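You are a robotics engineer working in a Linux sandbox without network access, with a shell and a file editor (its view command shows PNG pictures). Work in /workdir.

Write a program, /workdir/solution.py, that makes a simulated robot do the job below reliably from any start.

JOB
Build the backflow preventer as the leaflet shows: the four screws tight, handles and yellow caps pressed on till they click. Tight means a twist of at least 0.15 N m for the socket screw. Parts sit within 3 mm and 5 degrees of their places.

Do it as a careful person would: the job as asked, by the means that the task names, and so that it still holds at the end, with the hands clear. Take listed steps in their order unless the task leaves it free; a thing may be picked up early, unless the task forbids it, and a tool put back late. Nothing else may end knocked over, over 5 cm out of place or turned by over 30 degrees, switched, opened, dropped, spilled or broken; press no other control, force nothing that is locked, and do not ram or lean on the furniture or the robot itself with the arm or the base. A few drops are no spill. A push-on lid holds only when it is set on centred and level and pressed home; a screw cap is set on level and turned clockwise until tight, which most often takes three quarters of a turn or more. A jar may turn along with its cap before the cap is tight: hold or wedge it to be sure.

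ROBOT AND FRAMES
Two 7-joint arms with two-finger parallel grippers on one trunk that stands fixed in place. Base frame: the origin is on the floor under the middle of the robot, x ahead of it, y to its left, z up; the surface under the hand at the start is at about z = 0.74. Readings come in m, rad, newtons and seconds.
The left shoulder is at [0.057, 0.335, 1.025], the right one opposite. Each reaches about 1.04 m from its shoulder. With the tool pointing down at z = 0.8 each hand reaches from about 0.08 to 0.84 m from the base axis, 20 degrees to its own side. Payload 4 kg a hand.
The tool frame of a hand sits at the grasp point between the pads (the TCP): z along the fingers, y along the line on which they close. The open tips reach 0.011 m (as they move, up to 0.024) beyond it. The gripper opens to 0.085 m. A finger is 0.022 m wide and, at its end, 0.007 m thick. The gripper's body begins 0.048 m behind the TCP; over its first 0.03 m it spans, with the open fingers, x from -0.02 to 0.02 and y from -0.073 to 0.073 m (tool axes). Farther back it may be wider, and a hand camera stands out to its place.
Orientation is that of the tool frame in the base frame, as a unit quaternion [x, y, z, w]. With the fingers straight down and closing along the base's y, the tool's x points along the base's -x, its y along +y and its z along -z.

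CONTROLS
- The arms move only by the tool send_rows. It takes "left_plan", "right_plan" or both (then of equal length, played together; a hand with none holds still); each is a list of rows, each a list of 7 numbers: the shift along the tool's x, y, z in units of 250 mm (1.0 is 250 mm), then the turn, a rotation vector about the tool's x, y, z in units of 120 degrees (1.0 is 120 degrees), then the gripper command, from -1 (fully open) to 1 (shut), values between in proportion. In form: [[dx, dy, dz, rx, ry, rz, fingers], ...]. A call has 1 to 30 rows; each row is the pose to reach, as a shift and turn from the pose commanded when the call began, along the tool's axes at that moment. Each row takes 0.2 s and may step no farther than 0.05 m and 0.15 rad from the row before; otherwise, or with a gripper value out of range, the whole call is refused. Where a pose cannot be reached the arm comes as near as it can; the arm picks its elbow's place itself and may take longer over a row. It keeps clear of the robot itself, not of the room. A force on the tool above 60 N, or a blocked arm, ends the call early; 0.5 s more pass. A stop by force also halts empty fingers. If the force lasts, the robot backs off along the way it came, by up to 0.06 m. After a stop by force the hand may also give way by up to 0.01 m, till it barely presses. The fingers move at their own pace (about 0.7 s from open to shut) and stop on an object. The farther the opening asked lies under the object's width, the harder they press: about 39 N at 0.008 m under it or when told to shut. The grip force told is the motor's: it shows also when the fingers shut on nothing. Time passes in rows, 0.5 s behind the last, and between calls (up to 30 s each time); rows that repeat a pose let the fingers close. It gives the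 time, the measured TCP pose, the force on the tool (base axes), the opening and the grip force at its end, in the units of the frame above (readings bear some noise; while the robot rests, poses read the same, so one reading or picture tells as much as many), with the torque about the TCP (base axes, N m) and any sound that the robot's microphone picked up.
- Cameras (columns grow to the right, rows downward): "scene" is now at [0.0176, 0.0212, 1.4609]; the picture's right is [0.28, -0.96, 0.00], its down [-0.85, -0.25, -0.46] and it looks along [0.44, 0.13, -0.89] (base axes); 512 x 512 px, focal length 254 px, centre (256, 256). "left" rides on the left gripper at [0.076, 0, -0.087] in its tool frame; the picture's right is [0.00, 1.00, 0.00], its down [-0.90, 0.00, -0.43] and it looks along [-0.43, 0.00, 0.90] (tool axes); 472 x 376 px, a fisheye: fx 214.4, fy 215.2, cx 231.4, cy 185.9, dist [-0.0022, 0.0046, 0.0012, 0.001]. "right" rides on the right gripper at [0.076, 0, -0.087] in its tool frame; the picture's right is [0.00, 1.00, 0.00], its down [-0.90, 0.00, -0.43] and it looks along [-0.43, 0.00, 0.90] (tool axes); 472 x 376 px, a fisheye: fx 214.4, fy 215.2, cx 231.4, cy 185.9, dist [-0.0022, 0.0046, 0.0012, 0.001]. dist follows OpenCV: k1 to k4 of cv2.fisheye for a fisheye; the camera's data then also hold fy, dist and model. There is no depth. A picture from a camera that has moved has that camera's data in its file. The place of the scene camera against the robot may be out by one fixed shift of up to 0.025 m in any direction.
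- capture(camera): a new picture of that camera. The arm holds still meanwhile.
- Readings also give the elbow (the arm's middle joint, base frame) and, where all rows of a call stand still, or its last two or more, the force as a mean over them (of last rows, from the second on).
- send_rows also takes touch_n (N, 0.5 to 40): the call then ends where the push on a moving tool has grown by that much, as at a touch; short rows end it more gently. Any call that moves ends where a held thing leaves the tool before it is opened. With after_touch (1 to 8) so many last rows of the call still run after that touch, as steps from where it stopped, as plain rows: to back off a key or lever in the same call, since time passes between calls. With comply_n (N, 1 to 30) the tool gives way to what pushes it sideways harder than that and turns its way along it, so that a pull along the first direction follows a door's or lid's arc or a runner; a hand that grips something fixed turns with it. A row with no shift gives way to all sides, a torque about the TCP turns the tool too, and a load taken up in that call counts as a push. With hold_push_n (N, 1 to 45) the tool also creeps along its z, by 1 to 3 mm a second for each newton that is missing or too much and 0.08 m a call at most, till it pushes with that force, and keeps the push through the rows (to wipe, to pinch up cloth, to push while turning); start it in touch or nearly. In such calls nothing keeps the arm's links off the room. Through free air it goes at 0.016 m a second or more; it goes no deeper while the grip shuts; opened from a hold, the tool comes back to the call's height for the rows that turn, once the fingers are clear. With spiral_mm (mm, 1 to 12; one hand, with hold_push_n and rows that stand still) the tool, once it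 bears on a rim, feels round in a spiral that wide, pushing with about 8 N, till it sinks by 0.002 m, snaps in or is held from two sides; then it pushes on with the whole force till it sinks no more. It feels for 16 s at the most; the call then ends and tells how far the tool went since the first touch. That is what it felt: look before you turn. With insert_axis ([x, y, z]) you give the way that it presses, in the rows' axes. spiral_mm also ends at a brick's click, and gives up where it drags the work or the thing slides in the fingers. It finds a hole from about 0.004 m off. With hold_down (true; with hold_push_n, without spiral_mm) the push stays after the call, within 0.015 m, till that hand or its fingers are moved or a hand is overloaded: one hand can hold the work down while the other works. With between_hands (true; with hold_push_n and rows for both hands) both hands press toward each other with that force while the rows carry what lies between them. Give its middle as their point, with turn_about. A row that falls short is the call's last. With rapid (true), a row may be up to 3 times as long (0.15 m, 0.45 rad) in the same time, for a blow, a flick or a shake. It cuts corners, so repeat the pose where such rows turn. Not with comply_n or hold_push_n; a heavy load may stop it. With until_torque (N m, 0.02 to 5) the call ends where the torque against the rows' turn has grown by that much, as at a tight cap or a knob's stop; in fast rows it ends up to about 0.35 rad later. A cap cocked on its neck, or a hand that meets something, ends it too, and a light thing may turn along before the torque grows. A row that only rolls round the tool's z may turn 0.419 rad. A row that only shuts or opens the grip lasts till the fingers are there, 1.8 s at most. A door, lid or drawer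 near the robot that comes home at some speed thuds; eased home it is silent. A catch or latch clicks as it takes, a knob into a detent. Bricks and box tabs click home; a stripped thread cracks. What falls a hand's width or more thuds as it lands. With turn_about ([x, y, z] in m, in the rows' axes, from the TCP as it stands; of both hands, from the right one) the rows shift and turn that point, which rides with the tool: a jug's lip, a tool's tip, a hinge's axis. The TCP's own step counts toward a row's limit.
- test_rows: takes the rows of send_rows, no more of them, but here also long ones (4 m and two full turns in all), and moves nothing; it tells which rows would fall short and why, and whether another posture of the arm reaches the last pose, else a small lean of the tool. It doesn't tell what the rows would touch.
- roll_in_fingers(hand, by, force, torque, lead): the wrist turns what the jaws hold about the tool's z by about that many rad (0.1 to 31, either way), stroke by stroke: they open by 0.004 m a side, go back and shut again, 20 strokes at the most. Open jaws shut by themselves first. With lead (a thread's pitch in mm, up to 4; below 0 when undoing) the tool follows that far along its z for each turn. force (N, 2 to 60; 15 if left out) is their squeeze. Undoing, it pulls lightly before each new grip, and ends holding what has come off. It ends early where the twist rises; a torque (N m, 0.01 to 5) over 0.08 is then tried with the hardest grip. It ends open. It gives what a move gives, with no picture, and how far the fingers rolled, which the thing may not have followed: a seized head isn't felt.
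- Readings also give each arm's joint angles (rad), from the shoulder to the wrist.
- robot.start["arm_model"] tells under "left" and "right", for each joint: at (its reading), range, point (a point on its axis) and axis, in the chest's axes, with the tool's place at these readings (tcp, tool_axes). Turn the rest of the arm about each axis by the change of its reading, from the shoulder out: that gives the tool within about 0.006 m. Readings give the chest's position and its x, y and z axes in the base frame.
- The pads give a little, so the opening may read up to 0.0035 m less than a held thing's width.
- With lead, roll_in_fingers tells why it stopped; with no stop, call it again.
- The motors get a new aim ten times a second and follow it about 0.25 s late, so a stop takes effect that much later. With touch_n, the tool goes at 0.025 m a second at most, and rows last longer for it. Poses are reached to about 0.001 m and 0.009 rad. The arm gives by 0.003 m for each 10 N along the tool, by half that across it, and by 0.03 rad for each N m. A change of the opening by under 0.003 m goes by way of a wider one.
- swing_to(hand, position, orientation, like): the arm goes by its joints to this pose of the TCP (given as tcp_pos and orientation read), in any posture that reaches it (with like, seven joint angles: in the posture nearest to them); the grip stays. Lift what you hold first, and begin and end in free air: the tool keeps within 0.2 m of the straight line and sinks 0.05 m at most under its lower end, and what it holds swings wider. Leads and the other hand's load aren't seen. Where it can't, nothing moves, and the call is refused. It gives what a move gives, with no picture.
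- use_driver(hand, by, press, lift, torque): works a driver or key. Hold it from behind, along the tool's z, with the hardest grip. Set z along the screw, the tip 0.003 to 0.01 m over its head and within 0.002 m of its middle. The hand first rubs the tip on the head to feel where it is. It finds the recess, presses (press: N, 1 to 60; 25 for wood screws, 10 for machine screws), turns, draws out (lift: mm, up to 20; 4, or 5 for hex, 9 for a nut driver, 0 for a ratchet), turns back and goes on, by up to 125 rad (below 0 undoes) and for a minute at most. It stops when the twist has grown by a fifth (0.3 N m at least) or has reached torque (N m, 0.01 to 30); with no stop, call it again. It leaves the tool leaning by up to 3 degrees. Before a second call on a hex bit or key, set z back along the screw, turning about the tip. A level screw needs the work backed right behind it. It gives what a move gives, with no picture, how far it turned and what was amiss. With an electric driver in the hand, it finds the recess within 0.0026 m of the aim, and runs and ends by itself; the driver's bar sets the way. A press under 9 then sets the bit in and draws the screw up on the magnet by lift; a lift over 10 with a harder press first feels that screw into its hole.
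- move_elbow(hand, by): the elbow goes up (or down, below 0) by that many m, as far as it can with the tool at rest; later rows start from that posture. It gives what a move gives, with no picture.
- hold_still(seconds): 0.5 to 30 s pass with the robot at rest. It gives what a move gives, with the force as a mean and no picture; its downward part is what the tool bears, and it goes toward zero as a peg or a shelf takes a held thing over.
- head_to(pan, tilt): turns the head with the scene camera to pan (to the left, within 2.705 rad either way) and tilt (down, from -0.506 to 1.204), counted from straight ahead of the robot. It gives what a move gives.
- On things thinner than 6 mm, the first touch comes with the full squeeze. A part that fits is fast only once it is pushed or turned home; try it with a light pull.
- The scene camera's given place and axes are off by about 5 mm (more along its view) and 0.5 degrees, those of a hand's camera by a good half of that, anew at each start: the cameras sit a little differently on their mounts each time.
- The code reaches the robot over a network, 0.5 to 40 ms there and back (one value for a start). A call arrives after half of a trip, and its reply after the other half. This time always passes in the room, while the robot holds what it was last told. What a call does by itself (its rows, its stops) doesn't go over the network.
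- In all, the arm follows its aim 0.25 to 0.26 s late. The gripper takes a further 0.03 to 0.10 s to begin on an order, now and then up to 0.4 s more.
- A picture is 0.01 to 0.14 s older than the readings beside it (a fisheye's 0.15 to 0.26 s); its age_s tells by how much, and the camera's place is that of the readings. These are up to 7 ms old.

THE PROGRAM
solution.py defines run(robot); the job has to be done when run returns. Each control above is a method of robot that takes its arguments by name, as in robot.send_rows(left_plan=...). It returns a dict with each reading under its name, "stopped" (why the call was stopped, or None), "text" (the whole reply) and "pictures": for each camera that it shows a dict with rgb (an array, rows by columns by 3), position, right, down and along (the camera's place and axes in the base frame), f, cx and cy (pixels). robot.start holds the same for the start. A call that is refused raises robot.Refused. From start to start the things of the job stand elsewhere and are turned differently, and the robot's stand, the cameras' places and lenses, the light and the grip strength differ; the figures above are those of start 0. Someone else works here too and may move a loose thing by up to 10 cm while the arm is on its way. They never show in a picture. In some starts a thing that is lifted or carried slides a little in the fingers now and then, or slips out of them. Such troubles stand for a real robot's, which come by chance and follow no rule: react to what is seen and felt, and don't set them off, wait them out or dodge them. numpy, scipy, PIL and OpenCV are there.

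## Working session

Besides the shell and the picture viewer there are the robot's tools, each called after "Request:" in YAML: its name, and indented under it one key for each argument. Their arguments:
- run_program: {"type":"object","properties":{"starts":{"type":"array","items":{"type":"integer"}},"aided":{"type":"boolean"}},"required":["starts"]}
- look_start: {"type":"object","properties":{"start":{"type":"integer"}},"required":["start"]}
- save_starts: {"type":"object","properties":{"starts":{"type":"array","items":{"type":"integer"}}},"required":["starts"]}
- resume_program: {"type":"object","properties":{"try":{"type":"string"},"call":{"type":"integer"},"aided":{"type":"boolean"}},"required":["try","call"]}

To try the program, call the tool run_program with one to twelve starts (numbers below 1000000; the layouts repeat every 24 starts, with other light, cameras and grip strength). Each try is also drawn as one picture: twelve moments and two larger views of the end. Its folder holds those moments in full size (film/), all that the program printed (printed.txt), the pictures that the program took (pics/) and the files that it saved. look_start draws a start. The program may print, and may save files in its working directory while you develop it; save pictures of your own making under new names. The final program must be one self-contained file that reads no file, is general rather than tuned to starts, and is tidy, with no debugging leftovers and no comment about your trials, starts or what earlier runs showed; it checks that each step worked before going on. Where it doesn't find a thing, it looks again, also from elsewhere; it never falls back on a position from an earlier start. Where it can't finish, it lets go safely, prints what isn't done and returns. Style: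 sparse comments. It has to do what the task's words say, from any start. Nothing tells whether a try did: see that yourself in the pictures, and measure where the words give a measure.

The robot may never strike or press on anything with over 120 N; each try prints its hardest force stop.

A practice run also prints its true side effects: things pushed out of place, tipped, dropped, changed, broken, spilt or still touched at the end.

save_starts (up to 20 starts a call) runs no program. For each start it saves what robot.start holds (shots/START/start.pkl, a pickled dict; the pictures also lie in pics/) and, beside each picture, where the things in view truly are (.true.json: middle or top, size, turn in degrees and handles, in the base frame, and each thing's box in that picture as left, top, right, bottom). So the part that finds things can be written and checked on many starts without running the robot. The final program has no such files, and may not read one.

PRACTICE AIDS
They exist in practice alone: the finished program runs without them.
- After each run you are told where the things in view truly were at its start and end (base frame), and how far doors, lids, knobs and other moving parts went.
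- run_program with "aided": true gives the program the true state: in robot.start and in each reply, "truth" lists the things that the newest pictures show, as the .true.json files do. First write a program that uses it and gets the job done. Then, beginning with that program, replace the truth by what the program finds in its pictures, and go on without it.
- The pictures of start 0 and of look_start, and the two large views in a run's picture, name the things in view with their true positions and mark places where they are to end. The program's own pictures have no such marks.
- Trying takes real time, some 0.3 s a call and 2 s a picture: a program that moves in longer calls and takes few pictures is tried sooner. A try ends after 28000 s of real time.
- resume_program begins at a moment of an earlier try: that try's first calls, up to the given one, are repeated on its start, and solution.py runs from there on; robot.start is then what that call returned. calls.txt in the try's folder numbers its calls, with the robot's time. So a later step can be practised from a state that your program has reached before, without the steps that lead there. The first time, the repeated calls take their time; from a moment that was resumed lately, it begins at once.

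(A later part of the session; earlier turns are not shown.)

```bash
cd /workdir && sed -n 1,300p src/e_finding.py
```

```text
# ---------------------------------------------------------------- finding the bench

AREA = 260, 420
TABLE_EDGE = -300   # from the body


def ramp(value, low, high):
    return np.clip((value - low) / (high - low), 0, 1)


def tints(image, white):
    """Log colour channels against the white of the picture."""
    logs = np.log(np.maximum(image, 0) + 12) - np.log(white + 12)
    return logs[..., 0], logs[..., 1], logs[..., 2]


def find_body(view):
    """The body's rough pose in a picture of the head camera, and how well the brass fits it."""
    grid = plane(at(600, 0, TABLE + 45), 600, 700, 4)
    image, seen = view.flatten(grid)
    red, green, blue = tints(image, view.white)
    brass = (ramp(red - blue, 0.3, 0.65) * ramp(green - blue, 0.1, 0.3) * ramp(red - green, 0, 0.1) * seen)
    best = (-1, None)
    for yaw in np.radians(np.arange(-88, 89, 2)):
        x, y, _ = np.moveaxis(np.abs(plane(at(yaw=-yaw), 200, 200, 4)), -1, 0)
        body = ((x < 16) & (y < 170)) | ((x < 28) & (y < 69))
        beside = (x > 26) & (x < 55) & (y < 190) & ~body
        score = cv2.filter2D(brass, -1, body / body.sum() - 0.7 * beside / beside.sum(),
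                             borderType=cv2.BORDER_CONSTANT)
        cell = np.unravel_index(score.argmax(), score.shape)
        if score[cell] > best[0]:
            best = score[cell], at(*grid[cell][:2], TABLE + FLANGE_HEIGHT, yaw) @ at(12, 0)
    return best


def find_flange(views, guess):
    grid = plane(guess, 110, 150, 1.5)
    fields = [(edge_field(image, 1.3) * seen, seen) for image, seen in (view.flatten(grid) for view in views)]
    field = sum(f for f, _ in fields) / np.maximum(sum(seen for _, seen in fields), 2)
    points, tangents = FLANGE.outline(1e4 * UP)
    best = (-1, None)
    for yaw in np.radians(np.arange(-10, 11, 2)):
        score = edge_match(field, apply(at(yaw=yaw), points), apply(at(yaw=yaw), tangents), 1.5)
        cell = np.unravel_index(score.argmax(), score.shape)
        if score[cell] > best[0]:
            best = score[cell], at(*grid[cell], heading(guess) + yaw)
    return best


def calibrate(views, body, mount, spread):
    """Fits a camera's mount and the body's pose to the flange together."""
    numbers = fit(views, FLANGE, lambda n: body @ at(*n[:4]), [*spread, 3, 3, 3, 0.006, 0.006, 0.006],
                  (6, 4, 3, 2, 1.5, 1.5), mount=mount)
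    return body @ at(*numbers[:4])


def find_leaflet(views, body):
    """The leaflet is the leaning plane behind the body on which the views' print coincides."""
    prints = []
    for view in views:
        grey = np.log(view.rgb.mean(2) + 12)
        detail = ndimage.gaussian_filter(grey, 2, (0, 1))
        prints.append(view.free * detail / np.sqrt(ndimage.gaussian_filter(detail ** 2, 6) + 0.0002))
    sheet = plane(spin(y=LEAFLET_LEAN - PI / 2) @ at(85, -20), 70, 190, 5)

    def foot(away, yaw):
        return body @ at(away, 0, -FLANGE_HEIGHT, yaw)

    def match(trial):
        samples = [view.sample(view.project(apply(foot(*trial), sheet)), p) for view, p in zip(views, prints)]
        return np.mean(sum(samples) ** 2 - sum(s ** 2 for s in samples))

    away, yaw = max(product(range(25, 220, 6), np.arange(-0.5, 0.51, 0.04)), key=match)
    return foot(*max(product(away + np.arange(-4, 5, 2), yaw + np.arange(-0.03, 0.031, 0.015)), key=match))


def find_clutter(views, area):
    """Points that look coloured from all sides and rest on the grey table: blocks, tubes and tools."""
    coloured = [(np.ptp(tints(view.rgb, view.white), axis=0) > 0.38).astype(np.float32) for view in views]
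    cloud, borne = [], True
    for height in range(4, 140, 10):
        grid = plane(area @ at(z=height), *AREA, 4)
        votes = seen_by = 0
        for view, mask in zip(views, coloured):
            pixels = view.project(grid)
            seen = view.sample(pixels, view.free) > 0.9
            votes, seen_by = votes + seen * (view.sample(pixels, mask) > 0.5), seen_by + seen
        solid = borne & (votes >= 0.8 * seen_by)
        cloud.append(grid[solid & (seen_by >= 3)])
        borne = ndimage.binary_dilation(solid)
    return np.vstack(cloud)


# ---------------------------------------------------------------- finding the parts

def redness(red, green, blue):
    return ramp(red - green, 0.1, 0.4) * ramp(blue - green, -0.45, -0.25)


def yellowness(red, green, blue):
    return ramp(np.minimum(red, green) - blue, 0.15, 0.5) * ramp(green - red, -0.4, -0.25)


def orangeness(red, green, blue):
    return ramp(red - green, 0.05, 0.25) * ramp(green - blue, 0.15, 0.35)


def blueness(red, green, blue):
    return ramp(blue - red, 0.25, 0.55)


def greenness(red, green, blue):
    return ramp(green - np.maximum(red, blue), 0.04, 0.15)


def greyness(red, green, blue):
    return ramp(np.maximum(np.abs(red - blue), np.abs(red - green)), 0.5, 0.3)


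def paleness(red, green, blue):
    return greyness(red, green, blue) * ramp(green, -1.2, -0.7)


def darkness(red, green, blue):
    return greyness(red, green, blue) * ramp(green, -0.2, -0.6)


def around(radius, z):
    return [(radius * math.cos(a), radius * math.sin(a), z) for a in np.arange(8) * PI / 4]


def plate_spots(z):
    return [(x, y, z) for x in (-22, 22) for y in (-42, 0, 42)] + [(0, y, z) for y in (-62, -48, 48, 62)]


@dataclass(eq=False)
class Grip:
    width: float
    pose: np.ndarray    # of the tool, on the upright part
    cost: float
    plain: bool


def grips(width, tip, low, high, twists=(0,), cost=0, aside=(0,)):
    """Grips with the fingertips at height tip and the pads between low and high: tilted, shifted and twisted."""
    pad = [(x, 0, -z) for x in np.arange(-10.75, 11, 0.5) for z in np.arange(0.25, 30, 0.5)]
    found = []
    for tilt in (0, -0.15, 0.15, -0.25, -0.3, 0.3, -0.45, 0.45, -0.6, 0.6, -0.75, -0.95, -1.15):
        tips = tool((0, 0, max(tip, low + 11 * abs(math.sin(tilt)))), 0, tilt)
        x, _, z = apply(tips, pad).T
        covered = x[z < high]
        for shift, twist, far in product((0, -5, 5, -9, 9), twists, aside):
            offset = shift - covered.mean()
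            if np.sum(np.abs(covered + offset) < 1) >= min(24, 5 * (high - low)):
                pose = at(yaw=twist) @ shifted(tips, (offset + far, 0, 0)) @ at(z=-fingertip(width))
                found.append(Grip(width, pose, cost + 7 * abs(tilt) + (shift / 4) ** 2 + 3 * abs(twist) + abs(far) / 4,
                                  not (shift or twist or far or tilt == -0.25 or tilt < -0.7)))
    return found


def side_grips(kind, width, patch, half_x, half_z):
    """Grips from all round on two opposite patches of a toppled part. The y of their frame runs between them."""
    spots = list(product(np.linspace(-half_x, half_x, 5), [0], np.linspace(-half_z, half_z, 15)))
    tilts = [PI / 2] if kind.round and abs(patch[2, 1]) > 0.5 else np.arange(-15, 17) * PI / 16
    found = []
    for tilt, across, deep in product(tilts, (0, -3, 3, -6, 6, -8.5, 8.5), (-0.5, 1.5, 3, 5)):
        tips = tool((0, 0, 0), 0, tilt) @ at(across, 0, deep)
        x, _, z = apply(inverse(tips), spots).T
        inset = np.minimum(11 - np.abs(x), -z)
        share, pose = np.mean(inset > 1), patch @ tips @ at(z=-fingertip(width))
        if share > 0.25 and inset.max() > 2.8 \
                and hand_shape(width + 2).signed_distance(apply(inverse(kind.turns[0] @ pose), kind.points)).min() > 0:
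            found.append(Grip(width, pose, 9 - 3 * share + 1.5 * max(5 - inset.max(), 0), False))
    return found


def sides(width, z, half_height, half_width=0, yaw=0, aside=0):
    return width, at(aside, 0, z, yaw), half_width, half_height


def ends(length, half_width):
    return length, at(z=length / 2) @ spin(x=PI / 2), half_width, half_width


@dataclass(eq=False)
class Kind:
    name: str
    shape: Shape
    colour: object
    spots: list         # where its colour shows
    level: float        # height of its clearest rim
    grips: list = ()
    places: list = ()   # on the body
    home: float = 0.0   # height of its foot there
    entry: float = 0.0  # lift at which it meets its counterpart
    hover: float = 0.0  # lift at which it is clear of the body
    rest: float = 0.0   # height of its foot on the bench
    falls: list = ()    # other ways to rest: tilt, and height of the clearest edges
    props: list = ()    # likewise, ways to lean on something
    patches: list = ()  # where it can be gripped then
    leans: list = ()    # poses on an edge or in the air from which it settles upright
    round: bool = True
    clicks: bool = False

    def __post_init__(self):
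        self.spots, self.points = np.array(self.spots, float), self.shape.surface()
        self.plain_grips = [grip for grip in self.grips if grip.plain]
        self.middle = self.points[:, 2].max() / 2 * UP
        self.stances = [(at(z=self.rest), self.rest + self.level)] + [self.toppled(*fall) for fall in self.falls]
        self.landings = [np.eye(4), *self.leans]

    def toppled(self, tilt, level):
        pose = spin(y=tilt) @ frame(-self.middle)
        return shifted(pose, -self.shape.lowest(pose) * UP), level

    @cached_property
    def side_grips(self):
        return [grip for patch in self.patches for grip in side_grips(self, *patch)]

    @cached_property
    def turns(self):
        """The turns about its axis under which a grip stays the same."""
        return [at(yaw=yaw) for yaw in (np.arange(24) * PI / 12 if self.round else (PI / 2, -PI / 2))]

    def tinted(self, image, white):
        """How much each pixel has this colour. Glare pales it, and a burnt-out pixel may be yellow."""
        channels = np.array(tints(image, white))
        boosted = channels + 2.5 * ramp(image.max(-1), 190, 235) * (channels - channels.mean(0))
        burnt = (self.colour is yellowness) * 0.6 * ramp(np.minimum(image[..., 0], image[..., 1]), 240, 252)
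        return np.max([self.colour(*channels), self.colour(*boosted), burnt], 0)


KINDS = {kind.name: kind for kind in (
    Kind("seat", SEAT, paleness, around(12, 19.5), 19.5, grips(31, 11.5, 11, 19.5), BORES, -10, 10, 22,
         falls=[(PI / 2, 17)], patches=[sides(31, 9.7, 9.7), ends(19.5, 11)]),
    Kind("poppet", POPPET, redness, around(10.5, 15.2) + around(3, 31.8), 15.2, grips(14.8, 19, 17, 31.8),
         BORES, -2, 11.5, 15, falls=[(1.16, 14), (1.9, 11), (PI, 19)],
         patches=[sides(26, 13.8, 1.4), ends(31.8, 5)]),
    Kind("gasket", GASKET, greenness, plate_spots(3.2), 3.2,
         grips(55.8, -1.5, -6, 3.2) + grips(55.8, 0.9, 0.9, 3.2, cost=5, aside=(0, -20, 20, -42, 42)),
         [(0, 0)], 0, 9.5, 34, rest=18, falls=[(0, 3.2)], props=[(1.1, 47)],
         patches=[(3.2, at(x, 22, 1.6) @ spin(x=PI / 2), 5, 5) for x in (-42, 0, 42)], round=False,
         leans=[turned(np.eye(4), side * np.array((28, 0, 0)), (0, side * 1.2, 0)) for side in (-1, 1)]),
    Kind("cover", COVER, darkness, plate_spots(7), 7, grips(56, 2, 1.3, 7, aside=(0, -16, 16)),
         [(0, 0)], 3, 6.5, 31, falls=[(1.97, 46), (PI, 31)], props=[(1, 48)],
         patches=[sides(56, 3.5, 3.5, 8, aside=30), sides(80.4, 22, 7, yaw=PI / 2)], round=False,
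         leans=[turned(np.eye(4), side * np.array(edge), side * np.array(turn)) for side in (-1, 1)
                for edge, turn in (((0, 69, 0), (-1, 0, 0)), ((28, 0, 0), (0, 0.7, 0)))]),
    Kind("screw", SCREW, paleness, around(5, 33), 33, grips(13, 24.5, 21, 33), SCREW_HOLES, -1, 17.3, 21,
         falls=[(1.45, 6), (PI, 7.7)], patches=[sides(13, 29.1, 3.8), sides(8, 11, 10), ends(33, 2.8)]),
    Kind("handle", HANDLE, blueness, around(5, 18) + [(0, y, 16.5) for y in (-22, -15, 15, 22)], 16.5,
         grips(18, 5, 2, 18, (0, -0.3, 0.3)) + grips(52.8, 11.5, 9, 16.5, (PI / 2,)), STEMS, -3, 10, 14,
         falls=[(PI / 2, 11), (PI, 16)], patches=[sides(52.8, 9.4, 7, 2.5, PI / 2), ends(18.3, 6)],
         leans=[at(z=3)], round=False, clicks=True),
    Kind("cap", CAP, yellowness, around(5, 15.6) + around(4, 4)[::2], 15.6, grips(16, 5, 2, 15.6), COCKS, -3, 10, 14,
         falls=[(PI / 2, 9), (PI, 15.6)], patches=[sides(16, 7.8, 7.8), ends(15.6, 5)], leans=[at(z=5)],
         clicks=True))}
BLOCK = Kind("key in its block", KEY_IN_BLOCK, orangeness, [(x, y, 121.5) for x in (-36, -12, 12, 36) for y in (-4, 4)],
             121.5, round=False)
KEY = Kind("key", Shape([disc(3.3, 0, 84), disc(7, 84, 100), slab(48, 8, 100, 116)]), None, [], 116,
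           entry=32, hover=40, round=False)


@dataclass(eq=False)
class Part:
    kind: Kind
    pose: np.ndarray
    examined: bool = False

    @property
    def middle(self):
        return apply(self.pose, self.kind.middle)

    @property
    def top(self):
        points = self.points
        highest = points[points[:, 2] > points[:, 2].max() - 0.5]
        return np.array([*(highest.min(0) + highest.max(0))[:2] / 2, points[:, 2].max()])

    @property
    def upright(self):
        return self.pose[2, 2] > 0.97

    @property
    def points(self):
        return apply(self.pose, self.kind.points)

    @property
    def spots(self):
        return apply(self.pose, self.kind.spots)

    @property
    def placed(self):
        return self.kind.shape, self.pose

    def overlaps(self, other):
        """Whether the middle of one lies over or under the other."""
        return any(a.kind.shape.signed_distance(apply(inverse(a.pose), b.middle + np.arange(-40, 41)[:, None] * UP)).min()
```

```bash
cd /workdir && sed -n 301,570p src/e_finding.py; cat dev/debug.py dev/drop.py dev/mkdrop.py | head -150
```

```text
                   < 3 for a, b in ((self, other), (other, self)))

    def sits_at(self, place, slack=1.0):
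        error = inverse(place) @ self.pose
        off = apply(error, self.kind.middle) - self.kind.middle
        skew = 0 if self.kind.round else abs(wrapped(2 * heading(error))) / 2
        return (math.hypot(*off[:2]) + 50 * skew < slack * (1.5 if self.kind.round else 0.9)
                and abs(off[2]) < 2 * slack and error[2, 2] > math.cos(0.07 * slack))


def sharpness(view, point):
    """How much a view counts for a thing at this point: near and steep views count most."""
    way = view.eye - point
    span = np.linalg.norm(way, axis=-1)
    return (200 / np.maximum(span, 170)) ** 2 * (way[..., 2] / span) ** 2


def likeness(views, kind, pose, others=()):
    """From 0 to 1: how well the views show this part at this pose; and how much they could tell."""
    edges = colour = weights = 0
    for view in views:
        points, tangents = view.outline(kind.shape, pose, others)
        spots = view.project(apply(pose, kind.spots))
        if len(points) < 12:
            continue
        shown = view.inside(spots)
        weight = sharpness(view, pose[:3, 3]) * shown.mean() * len(points)
        edges += weight * view.agreement(*view.trace(pose, points, tangents)).mean()
        colour += weight * (kind.tinted(view.sample(spots), view.white) * shown).sum() / max(shown.sum(), 1)
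        weights += weight
    return (max(edges, 0) / weights * ramp(colour / weights, 0.15, 0.7) if weights else 0), weights


@dataclass(eq=False)
class Sighting(Part):
    score: float = 0.0
    weight: float = 0.0     # how many edges it explains, and how sharply


def clearest(views, kind, pose):
    middle, top = apply(pose, [kind.middle, kind.level * UP])
    return sorted(views, key=lambda view: -sharpness(view, middle) * view.shows(top))[:5]


def snapped(views, kind, pose, others):
    """Of the poses near this one on its level, the one whose edges agree best with the views."""
    middle, steps, merit = apply(pose, kind.middle), np.linspace(-4.5, 4.5, 7), 0
    trials = np.array([at(*middle + (x, y, 0), yaw) @ frame(-middle) @ pose
                       for x, y, yaw in product(steps, steps, (0, -0.2, 0.2, -0.4, 0.4))])
    axes = trials[:, :3, :3].transpose(0, 2, 1)
    for view in clearest(views, kind, pose):
        points, tangents = (values[::2] for values in view.outline(kind.shape, pose, others))
        if len(points):
            edges = view.trace(np.eye(4), points @ axes + trials[:, None, :3, 3], tangents @ axes)
            merit = merit + sharpness(view, middle) * view.agreement(*edges).sum(1)
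    return trials[np.argmax(merit)]


def refine(views, kind, pose, reaches=(3, 2, 1.5), others=(), free=0.0):
    """Fits a part's pose to the views: on its level, or with free also in height and tilt."""
    middle, views = apply(pose, kind.middle), clearest(views, kind, pose)

    def place(numbers):
        return shifted(turned(pose, middle, numbers[3:6]), numbers[:3]) @ at(yaw=numbers[6])

    spread = [5, 5, 5 * free, 0.2 * free, 0.2 * free, 0.15 * (lean(pose) > 0.1), 0.1 * (not kind.round)]
    fitted = place(fit(views, kind.shape, place, spread, reaches, others))
    return Sighting(kind, fitted, False, *likeness(views, kind, fitted, others))


def change(view, earlier, grid):
    """From 0 to 1 on a grid: where a view differs from an earlier one."""
    (now, seen), (then, seen_then) = view.flatten(grid), earlier.flatten(grid)
    both = seen & seen_then
    ratio = ndimage.gaussian_filter(np.log((np.maximum(now, 0) + 25) / (np.maximum(then, 0) + 25)), (1, 1, 0))
    ratio -= np.median(ratio[both], 0) if both.any() else 0
    return ndimage.maximum_filter(np.where(both, ramp(np.abs(ratio).max(2), 0.1, 0.25), 1), 3)


def overlay(views, before, kind, grid):
    """The new edges and the part's colour on a level grid, averaged over the views."""
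    field = colour = total = np.zeros(grid.shape[:2])
    for view, earlier in zip_longest(views, before):
        image, seen = view.flatten(grid)
        weight = ndimage.binary_erosion(seen, iterations=2) * sharpness(view, grid)
        field = field + weight * edge_field(image, 1.0) * (change(view, earlier, grid) if earlier else 1)
        colour, total = colour + weight * kind.tinted(image, view.white), total + weight
    return field / (total + 0.05), (colour / (total + 0.01)).astype(np.float32)


def propose(views, kind, stance, level, area, half_x, half_y, count, before=(), step=1.5):
    """The likeliest poses of a part that rests in this stance on a level area and was not there before."""
    grid = plane(area @ at(z=level), half_x, half_y, step)
    field, colour = overlay(views, before, kind, grid)
    points, tangents = kind.shape.outline(apply(inverse(stance), 1e4 * UP))
    points, tangents, spots = apply(stance, points), tangents @ stance[:3, :3].T, apply(stance, kind.spots)
    lying = lean(stance) > 0.1
    near = np.abs(points[:, 2] - level) < (8 if lying else 2.5)
    spots = spots[(spots[:, 2] > level - 1) | (stance[2, 2] < 0.99)]
    yaws = np.arange(0, 2 * PI if lying else 0.01 if kind.round else PI, 3.0 / np.abs(points[:, :2]).max())
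    scores = []
    for yaw in yaws:
        turn = at(yaw=yaw)
        tinted = cv2.filter2D(colour, -1, stencil(apply(turn, spots), 1, step).real.astype(np.float32))
        scores.append(edge_match(field, apply(turn, points[near]), apply(turn, tangents[near]), step)
                      * ramp(tinted, 0.1, 0.7))
    best, turns = np.max(scores, 0), np.argmax(scores, 0)
    peaks = np.argwhere((best == ndimage.maximum_filter(best, 9)) & (best > 0.1))
    poses = [at(*grid[row, column][:2], area[2, 3], heading(area) + yaws[turns[row, column]])
             for row, column in sorted(peaks, key=lambda cell: -best[tuple(cell)])[:count]]
    return [pose @ at(yaw=turn) @ stance for pose in poses for turn in ((0, PI) if lying else (0,))]


def distinct(sightings, known=()):
    """The sightings, best first, that lie apart from the known parts and from better ones."""
    chosen = []
    for sighting in sightings:
        if not any(sighting.overlaps(other) for other in [*known, *chosen]):
            chosen.append(sighting)
    return chosen


def find_standing(views, kinds, area):
    """The parts of these kinds that stand on the bench, best first."""
    found = [refine(views, kind, pose) for kind in kinds
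             for pose in propose(views, kind, *kind.stances[0], area, *AREA, 3 * len(kind.places) + 2)]
    globals()['FOUND'] = [(p.score, p) for p in found]  #D
    return sorted((part for part in found if part.score > 0.28), key=lambda part: -part.score)


def hollowness(views, part, built):
    """From -1 to 1: whether the foot of a handle or cap shows a dark socket, and its top none."""
    votes = weights = 0
    for view, (z, side) in product(views, ((0, -1), (2 * part.kind.middle[2], 1))):
        way = apply(inverse(part.pose), view.eye) - z * UP
        facing = side * way[2] / np.linalg.norm(way)
        spots = apply(part.pose, around(1.5, z) + around(3, z) + around(6.3, z))
        pixels = view.project(spots)
        if facing > 0.3 and view.sample(pixels, view.free).mean() > 0.8 and hidden(spots, view.eye, built) < 0.1:
            light = np.log(np.maximum(view.sample(pixels).sum(1), 0) + 30)
            dark = ramp(np.median(light[16:]) - np.median(light[:16]), 0.05, 0.3)
            votes, weights = votes + facing * side * (0.4 - dark), weights + facing
    return votes / (0.6 * weights + 0.2)


def hidden(points, eye, things):
    """The share of the points that the things cover."""
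    return np.any([shape.hides(apply(inverse(pose), points), apply(inverse(pose), eye)) for shape, pose in things],
                  0).mean()


def plausibility(views, part, table, built):
    """About 1 if the part has room and support at its pose, the views can tell, and it is the likely way round."""
    points = part.points[::2]
    gaps = np.min([shape.clearance(apply(inverse(pose), points)) for shape, pose in built], 0)
    room = ramp(np.mean(gaps < -1), 0.3, 0.08) * ramp(points[:, 2].min() - table, -4, -1)
    shown = room and (ramp(np.mean([hidden(part.spots, view.eye, built) for view in views]), 1, 0.6)
                      * ramp(hidden(points[::2], part.middle + 500 * UP, built), 0.95, 0.6))
    support = 1 - 0.2 * ramp(min(gaps.min(), points[:, 2].min() - table), 2, 5)
    way_round = 1 - 0.15 * (part.pose[2, 2] < -0.8)
    if shown and part.kind.clicks:
        way_round = way_round ** 2 + 0.3 * hollowness(views, part, built)
    return room * shown * support * way_round


def leaning_poses(views, kind, centre, things):
    """The poses, either way up, in which a flat part near centre covers the most of its colour in the views."""
    worths = []
    for view in views:
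        tinted = kind.tinted(view.rgb, view.white)
        worth = view.free * tinted - 0.7 * view.without(things).free * (1 - tinted)
        worths.append(ndimage.gaussian_filter(worth, 1).astype(np.float32))
    random, plate = np.random.default_rng(0), plane(np.eye(4), 24, 66, 12).reshape(-1, 3)
    middles = (*centre[:2], TABLE) + random.uniform((-150, -150, 0), (150, 150, 100), (20000, 3))
    votes = sum(view.sample(view.project(middles), worth) for view, worth in zip(views, worths))
    middles, turns = middles[np.argsort(-votes)[:100]].repeat(30, 0), Rotation.from_quat(random.normal(size=(3000, 4)))
    for spread in 12 * 0.8 ** np.arange(14):
        middles = middles + random.normal(0, spread, middles.shape)
        turns = turns * Rotation.from_rotvec(random.normal(0, spread / 50, middles.shape))
        axes, merit = turns.as_matrix(), 0
        points = middles[:, None] + plate @ axes.transpose(0, 2, 1)
        for view, worth in zip(views, worths):
            way = view.eye - middles
            size = np.abs((way * axes[:, :, 2]).sum(1)) / np.linalg.norm(way, axis=1) ** 3
            merit = merit + size * view.sample(view.project(points), worth).sum(1)
        best = np.argsort(-merit * (points[..., 2].min(1) > TABLE - 3 - spread))[:100].repeat(12)
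        middles, turns = middles[best], turns[best]
    return [frame(middles[0], turns[0].as_matrix()) @ spin(y=flip) @ at(z=-depth)
            for flip in (0, PI) for depth in (kind.level / 2, kind.middle[2])]


def find_lying(views, before, kind, areas, others, free, count, plausible, guesses=()):
    """Sightings of a part in any stance on any of the areas (pose and half sizes), less what the views before show."""
    def old(pose):
        return likeness([view for view in before if view.shows(apply(pose, kind.middle))], kind, pose, others)[0]

    def best(poses, count):
        poses = [snapped(views, kind, pose, others) if lean(pose) > 0.1 else pose
                 for pose in poses if plausible(Part(kind, shifted(pose, 5 * free * UP)))]
        return sorted(poses, key=lambda pose: 0.5 * old(pose) - likeness(views, kind, pose, others)[0])[:count]

    found = [refine(views, kind, pose, (6, 4, 3, 2, 1.5), others, free) for pose in guesses]
    for stance in kind.stances + [kind.toppled(*prop) for prop in kind.props]:
        poses = best([pose for area, *size in areas for pose in propose(views, kind, *stance, area, *size, count, before)], 4)
        turns = [yaw * PI / 6 * UP for yaw in range(1, 12) if lean(stance[0]) > 0.1] + around(0.45, 0) * free
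        poses += best([turned(pose, apply(pose, kind.middle), turn) for pose in poses[:2] for turn in turns], 3)
        found += [refine(views, kind, pose, (4, 3, 2, 1.5), others, free) for pose in poses]
    for part in found:
        part.score = (part.score - 0.8 * old(part.pose)) * plausible(part)
    return [part for part in found if part.score > 0.12]


def settled(pose, kind, table):
    """The pose set straight if it nearly is, else turned about its axis till its y is level, as the fingers need."""
    middle = apply(pose, kind.middle)
    if lean(pose) < 0.1 and abs(kind.shape.lowest(pose) - table) < 2.5:
        pose = turned(pose, middle, np.cross(pose[:3, 2], UP) * np.sign(pose[2, 2]))
        return shifted(pose, (table - kind.shape.lowest(pose)) * UP)
    turn = wrapped(2 * math.atan2(pose[2, 1], pose[2, 0])) / 2
    return pose @ at(yaw=turn * (lean(pose) > 0.01 if kind.round else lean(pose) > 0.8 and abs(turn) < 0.3))


def find_slide(view, hand, load):
    """The held part's pose in the hand if the view shows that it has slid, else None."""
    shape, pads = load.part.kind.shape, (fingertip(load.width) - 5) * UP

    def slid(x, z, turn):
        return shifted(turned(load.held, pads, (0, turn, 0)), (x, 0, z))

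    def match(numbers):
        return view.match(shape, hand @ slid(*numbers))

    def settle(start, spread, reaches):
        return start + fit([view], shape, lambda n: hand @ slid(*start + n), spread, reaches)

    def worth(numbers):
        return match(numbers) - 0.0015 * (numbers[0] ** 2 + numbers[1] ** 2) - 0.3 * numbers[2] ** 2

    starts = [np.array([0.82 * shift, 0.58 * shift, turn]) for shift in np.arange(-5, 5.1, 1.25)
              for turn in np.arange(-0.36, 0.37, 0.09)]
    best = max((settle(start, [0.5, 0.5, 0.05], (2, 1.5)) for start in sorted(starts, key=worth)[-4:]), key=worth)
    still = max((np.array([0.82 * shift, 0.58 * shift, turn]) for shift in (-0.8, -0.4, 0, 0.4, 0.8)
                 for turn in (-0.04, 0, 0.04)), key=match)
    log('   in hand', load.part.kind.name, best * (1, 1, 57.3), 'match %.2f worth %.2f still %.2f' % (match(best), worth(best), match(still)))  #D
    globals()['SLIDE'] = best, worth(best), match(still), slid(*best)  #D
    return slid(*best) if worth(best) > max(match(still) + 0.08, 0.3) else None


def find_key(view, hand, held):
    """The key's pose in the hand, from a view across its bar."""
    def place(numbers):
        return hand @ shifted(turned(held, np.zeros(3), (0, numbers[2], 0)), (numbers[0], 0, numbers[1]))

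    points, tangents = view.outline(KEY_PROFILE, hand @ held)
    shifts = np.array(list(product(np.arange(-30, 30.1, 1.2), np.arange(-12, 12.1, 1.2))))
    best = (0.2, None)
    for turn in np.arange(-0.5, 0.51, 0.02):
        pose = place((0, 0, turn))
        trials = apply(pose, points) + (shifts @ hand[:3, [0, 2]].T)[:, None]
        match = view.agreement(*view.trace(np.eye(4), trials, tangents @ pose[:3, :3].T)).mean(1)
        if match.max() > best[0]:
            best = match.max(), np.array([*shifts[match.argmax()], turn])
    if best[1] is None:
        raise Failed("the key does not show in the hand")
    numbers = best[1] + fit([view], KEY_PROFILE, lambda n: place(best[1] + n), [2, 2, 0.04], (2, 1.5, 1.5))
    log('   key seen', '%.2f' % best[0], best[1] * (1, 1, 57.3), numbers * (1, 1, 57.3))  #D
    return inverse(hand) @ place(numbers)


import pickle, time, traceback, builtins
np.set_printoptions(precision=2, suppress=True, linewidth=170)
_LOGF = open('log.txt', 'w')
_CLOCK = [0.0, 0]; _T0 = time.time()
def log(*a):
    builtins.print('%6.1f #%d' % tuple(_CLOCK), *a, *['@%d' % (time.time() - _T0)] * (a[0] in ('PLAN', 'SIGHTING', 'EXAMINED', 'TROUBLE', 'HEAD', 'KEY')), file=_LOGF, flush=True)
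def extra(rep):
    return ' | '.join(l for l in rep['text'].split('\n') if l and not l.startswith(('time','left_','right_','chest','head','left joints','right joints')))
class Spy:
    def __init__(s, robot):
        s.r = robot; s.start = robot.start; s.Refused = robot.Refused; s.f = open('calls.pkl', 'wb')
        pickle.dump(('start', {}, robot.start), s.f)
    def __getattr__(s, name):
        def call(**kw):
            try: rep = getattr(s.r, name)(**kw)
            except s.Refused as e:
                log('REFUSED', name, e); pickle.dump((name, kw, str(e)), s.f); s.f.flush(); raise
            _CLOCK[0] = rep.get('time', _CLOCK[0]); _CLOCK[1] += 1
            pickle.dump((name, kw, rep), s.f); s.f.flush()
            if name != 'capture':
                side = kw.get('hand') or ('left' if 'left_plan' in kw else 'right')
                if side + '_tcp_pos' in rep:
                    opts = {k: v for k, v in kw.items() if 'plan' not in k and k not in ('hand', 'position', 'orientation', 'like')}
                    log('    .', name, side[0], len(kw.get(side + '_plan', ())), opts or '', np.array(rep[side + '_tcp_pos']) * 1000, 'gap %.1f' % (rep[side + '_finger_gap'] * 1000),
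                        'grip', rep[side + '_grip_force'], 'F', rep[side + '_ft_force'], 'T', rep[side + '_ft_torque'], 'q', np.array(rep[side + '_joint angles']), extra(rep)[:600])
            else: log('    . capture', kw['camera'])
            return rep
        return call
_run = run
def run(robot):
    try: _run(Spy(robot))
    except BaseException:
        log(traceback.format_exc()); raise
def true_screw(job, screw):
    rep = job.robot.capture(camera=job.arm.side)
    for t in rep.get('truth', ()):
        if t['name'] == 'socket screw' and np.linalg.norm(np.array(t['centre'][:2]) * 1000 - screw.pose[:2, 3]) < 8:
            return t['yaw'], t['centre'][2]
_NAMES = {'check seat':'seat','check poppet':'poppet','cover gasket':'gasket','domed cover':'cover','socket screw':'screw','wing handle':'handle','test cap':'cap'}
def truth(job, rough):
    rep = job.robot.capture(camera=job.arm.side)
    ts = [t for t in rep.get('truth', ()) if _NAMES.get(t['name']) == rough.kind.name]
    t = min(ts, key=lambda t: np.linalg.norm(np.array(t['centre']) * 1000 - rough.middle), default=None)
    return t and 'TRUE %s' % {k: v for k, v in t.items() if k not in ('name', 'box', 'handles')}


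TABLE_ = [([0.4656, 0.2804, 1.0849, 0.439, -0.1365, 1.0447], 'gasket,coverU,cap*,screw*', 12), ([0.4225, 0.1814, 1.0992, 0.5115, -0.1835, 1.033], 'gasket,coverS,screw*,cap*', 13), ([0.441, 0.1297, 1.0871, 0.4162, -0.1955, 1.1103], 'gasket*,coverU,handle*', 14), ([0.4918, 0.231, 1.0652, 0.4856, -0.2444, 1.0579], 'gasket*,coverS,cap*', 15), ([0.4661, 0.2798, 1.0383, 0.3728, -0.0495, 1.0295], 'gasket,cover*,screw*,cap*', 16), ([0.48, 0.2552, 1.0139, 0.4942, -0.2262, 1.0658], 'gasket*,cover*,handle*', 17), ([0.4754, 0.2638, 1.0495, 0.4528, -0.0799, 1.0908], 'gasket,coverU,cap*,handle*', 18), ([0.4447, 0.1175, 1.0604, 0.4504, -0.304, 1.0829], 'seat*,seat,poppet*,poppet*', 19), ([0.4373, 0.1421, 1.0472, 0.4069, -0.214, 1.0987], 'E,gasket,cover*,cap*', 20), ([0.4311, 0.16, 1.0621, 0.4042, -0.2196, 1.0889], 'gasket,coverS,screw*,handle*', 21), ([0.4555, 0.2962, 1.0994, 0.4995, -0.2149, 1.0259], 'seat*,seat*,poppet*,cap*', 22), ([0.4118, 0.2045, 1.0919, 0.4081, -0.212, 1.1106], 'gasket*,cover*,screw*', 23)]
SEED_ = 200
_send = Arm.send
DROP = [None]
def send(self, rows, **options):
    if self.load and DROP[0] is not None:
        if DROP[0] < len(rows) and not options:
            k, DROP[0], load, self.load = DROP[0], None, self.load, None
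            self.command, shut = float(max(1 - 2 * (load.width + 8) / OPEN, -1)), self.command
            plan = [[*map(float, row), shut if i < k else self.command] for i, row in enumerate(rows[:k + 3])]
            self.call(self.robot.send_rows, **{self.side + "_plan": plan})
            log('DROPPED', load.part.kind.name, (self.pose @ load.held)[:3, 3])
            self.fingers(load.width + 8)
            raise Failed('dropped')
        DROP[0] = max(DROP[0] - len(rows), 0)
    _send(self, rows, **options)
Arm.send = send
SLIDE_ = [np.eye(4)]
_key_hold, _take_key, _insert = Bench.key_hold, Job.take_key, Job.insert
def key_hold(self, key, screws):
    o = _key_hold(self, key, screws)
    return replace(o, grasp=o.grasp @ SLIDE_[0])
def take_key(self, screws):
    _take_key(self, screws); load = self.arm.load
    log('TRUE HELD', load.held[:3, 3], load.held[:3, 2], self.arm.gap); load.held = SLIDE_[0] @ load.held; log('BELIEF', load.held[:3, 3], load.held[:3, 2])
    SLIDE_[0] = np.eye(4)
def insert(self, place):
    load = self.arm.load
    if load.part.kind is KEY and len(SLIDE_) > 1:
        load.held = SLIDE_.pop() @ load.held; log('BELIEF', load.held[:3, 3], load.held[:3, 2])
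    _insert(self, place)
Bench.key_hold, Job.take_key, Job.insert = key_hold, take_key, insert
def topple(self, how):
    bench, kind = self.bench, KINDS['cover']; part = bench.stock(kind)[0]
    stances = [spin(x=s * 1.7) if how == 'U' else spin(y=s * 1.4) for s in (1, -1)]
    stances = [shifted(s, -kind.shape.lowest(s) * UP) for s in stances]
    picks = bench.grasps(part, kind.grips + kind.side_grips, (14, 7)); choices = []
    for stance in stances:
        good = best_grips(picks, 16, lambda g: setting_cost(kind, g, stance))
        for spot in bench.free_spots(part):
            around = bench.surroundings(spot, part)
            for k in range(6):
                place = spot @ at(yaw=k * PI / 6) @ stance
                choices.append((place, combine(picks, releases(self.arms, kind, place, around, good), None, extra=around.cost(kind.shape, [spot @ at(z=1, yaw=k * PI / 6)]))))
    place, option = best_choice(choices)
    if option.cost < math.inf: self.persist(self.advance, part, place, option, tries=1)
    else: log('NO TOPPLE')
def build(self):
    here = np.array(list(self.robot.start['left_tcp_pos']) + list(self.robot.start['right_tcp_pos']))
    _, todo, s = min(TABLE_, key=lambda t: np.linalg.norm(here - t[0]))
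    rng = np.random.default_rng(s + SEED_)
    self.survey()
    for item in todo.split(','):
        try:
            if item == 'T': self.tighten(); continue
            if item == 'E':
                for move in self.bench.early_moves():
                    with suppress(Failed):
                        self.persist(self.advance, *move, tries=1)
                continue
            if item[0] == 'K':
                log('ITEM', item)
                x, z, p = map(float, item[1:].split('/')); SLIDE_[:] = [at(x, 0, z) @ spin(y=p), at(-5, 0, 1) @ spin(y=-0.04)]
                screws = [p for p in self.bench.fitted if p.kind.shape is SCREW]
                for screw in screws: self.persist(self.run_down, screw)
                self.persist(self.tighten_with_key, screws, tries=2); log('DONE', item); continue
            kind = KINDS[item.strip('*!US')]
            if item[-1] in 'US': topple(self, item[-1])
            if '!' in item:
                part = min(self.bench.stock(kind), key=lambda p: distance(p.pose, self.bench.table))
                self.bench.fitted += [Part(kind, p) for p in self.bench.open_places(kind)[1:]]
                self.bench.loose = [p for p in self.bench.loose if p is part or p.kind is not kind]
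            DROP[0] = int(rng.integers(3, 21)) if '*' in item else None
            log('ITEM', item, DROP[0])
            self.persist(self.fit_next, kind, tries=3)
            log('DONE', item)
        except Failed as trouble:
            log('GAVE UP', item, trouble); print('GAVE UP', item, trouble)
        if _CLOCK[0] > 750: break
Job.build = build
import pickle,sys,json
# usage: mkdrop.py '{start: "seat*,poppet*", ...}' seed cap   (* = drop once, ! = the cornered one, T = tighten, E = early moves, K = key with a slide, coverU / coverS = toppled first)
plan=eval(sys.argv[1]); table=[]
for s,todo in plan.items():
    st=pickle.load(open(f'/workdir/shots/{s}/start.pkl','rb')); table.append((list(st['left_tcp_pos'])+list(st['right_tcp_pos']),todo,s))
open('/workdir/dev/drop.py','w').write('''

TABLE_ = %r
SEED_ = %s
_send = Arm.send
DROP = [None]
def send(self, rows, **options):
    if self.load and DROP[0] is not None:
        if DROP[0] < len(rows) and not options:
            k, DROP[0], load, self.load = DROP[0], None, self.load, None
            self.command, shut = float(max(1 - 2 * (load.width + 8) / OPEN, -1)), self.command
            plan = [[*map(float, row), shut if i < k else self.command] for i, row in enumerate(rows[:k + 3])]
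            self.call(self.robot.send_rows, **{self.side + "_plan": plan})
            log('DROPPED', load.part.kind.name, (self.pose @ load.held)[:3, 3])
            self.fingers(load.width + 8)
            raise Failed('dropped')
        DROP[0] = max(DROP[0] - len(rows), 0)
```

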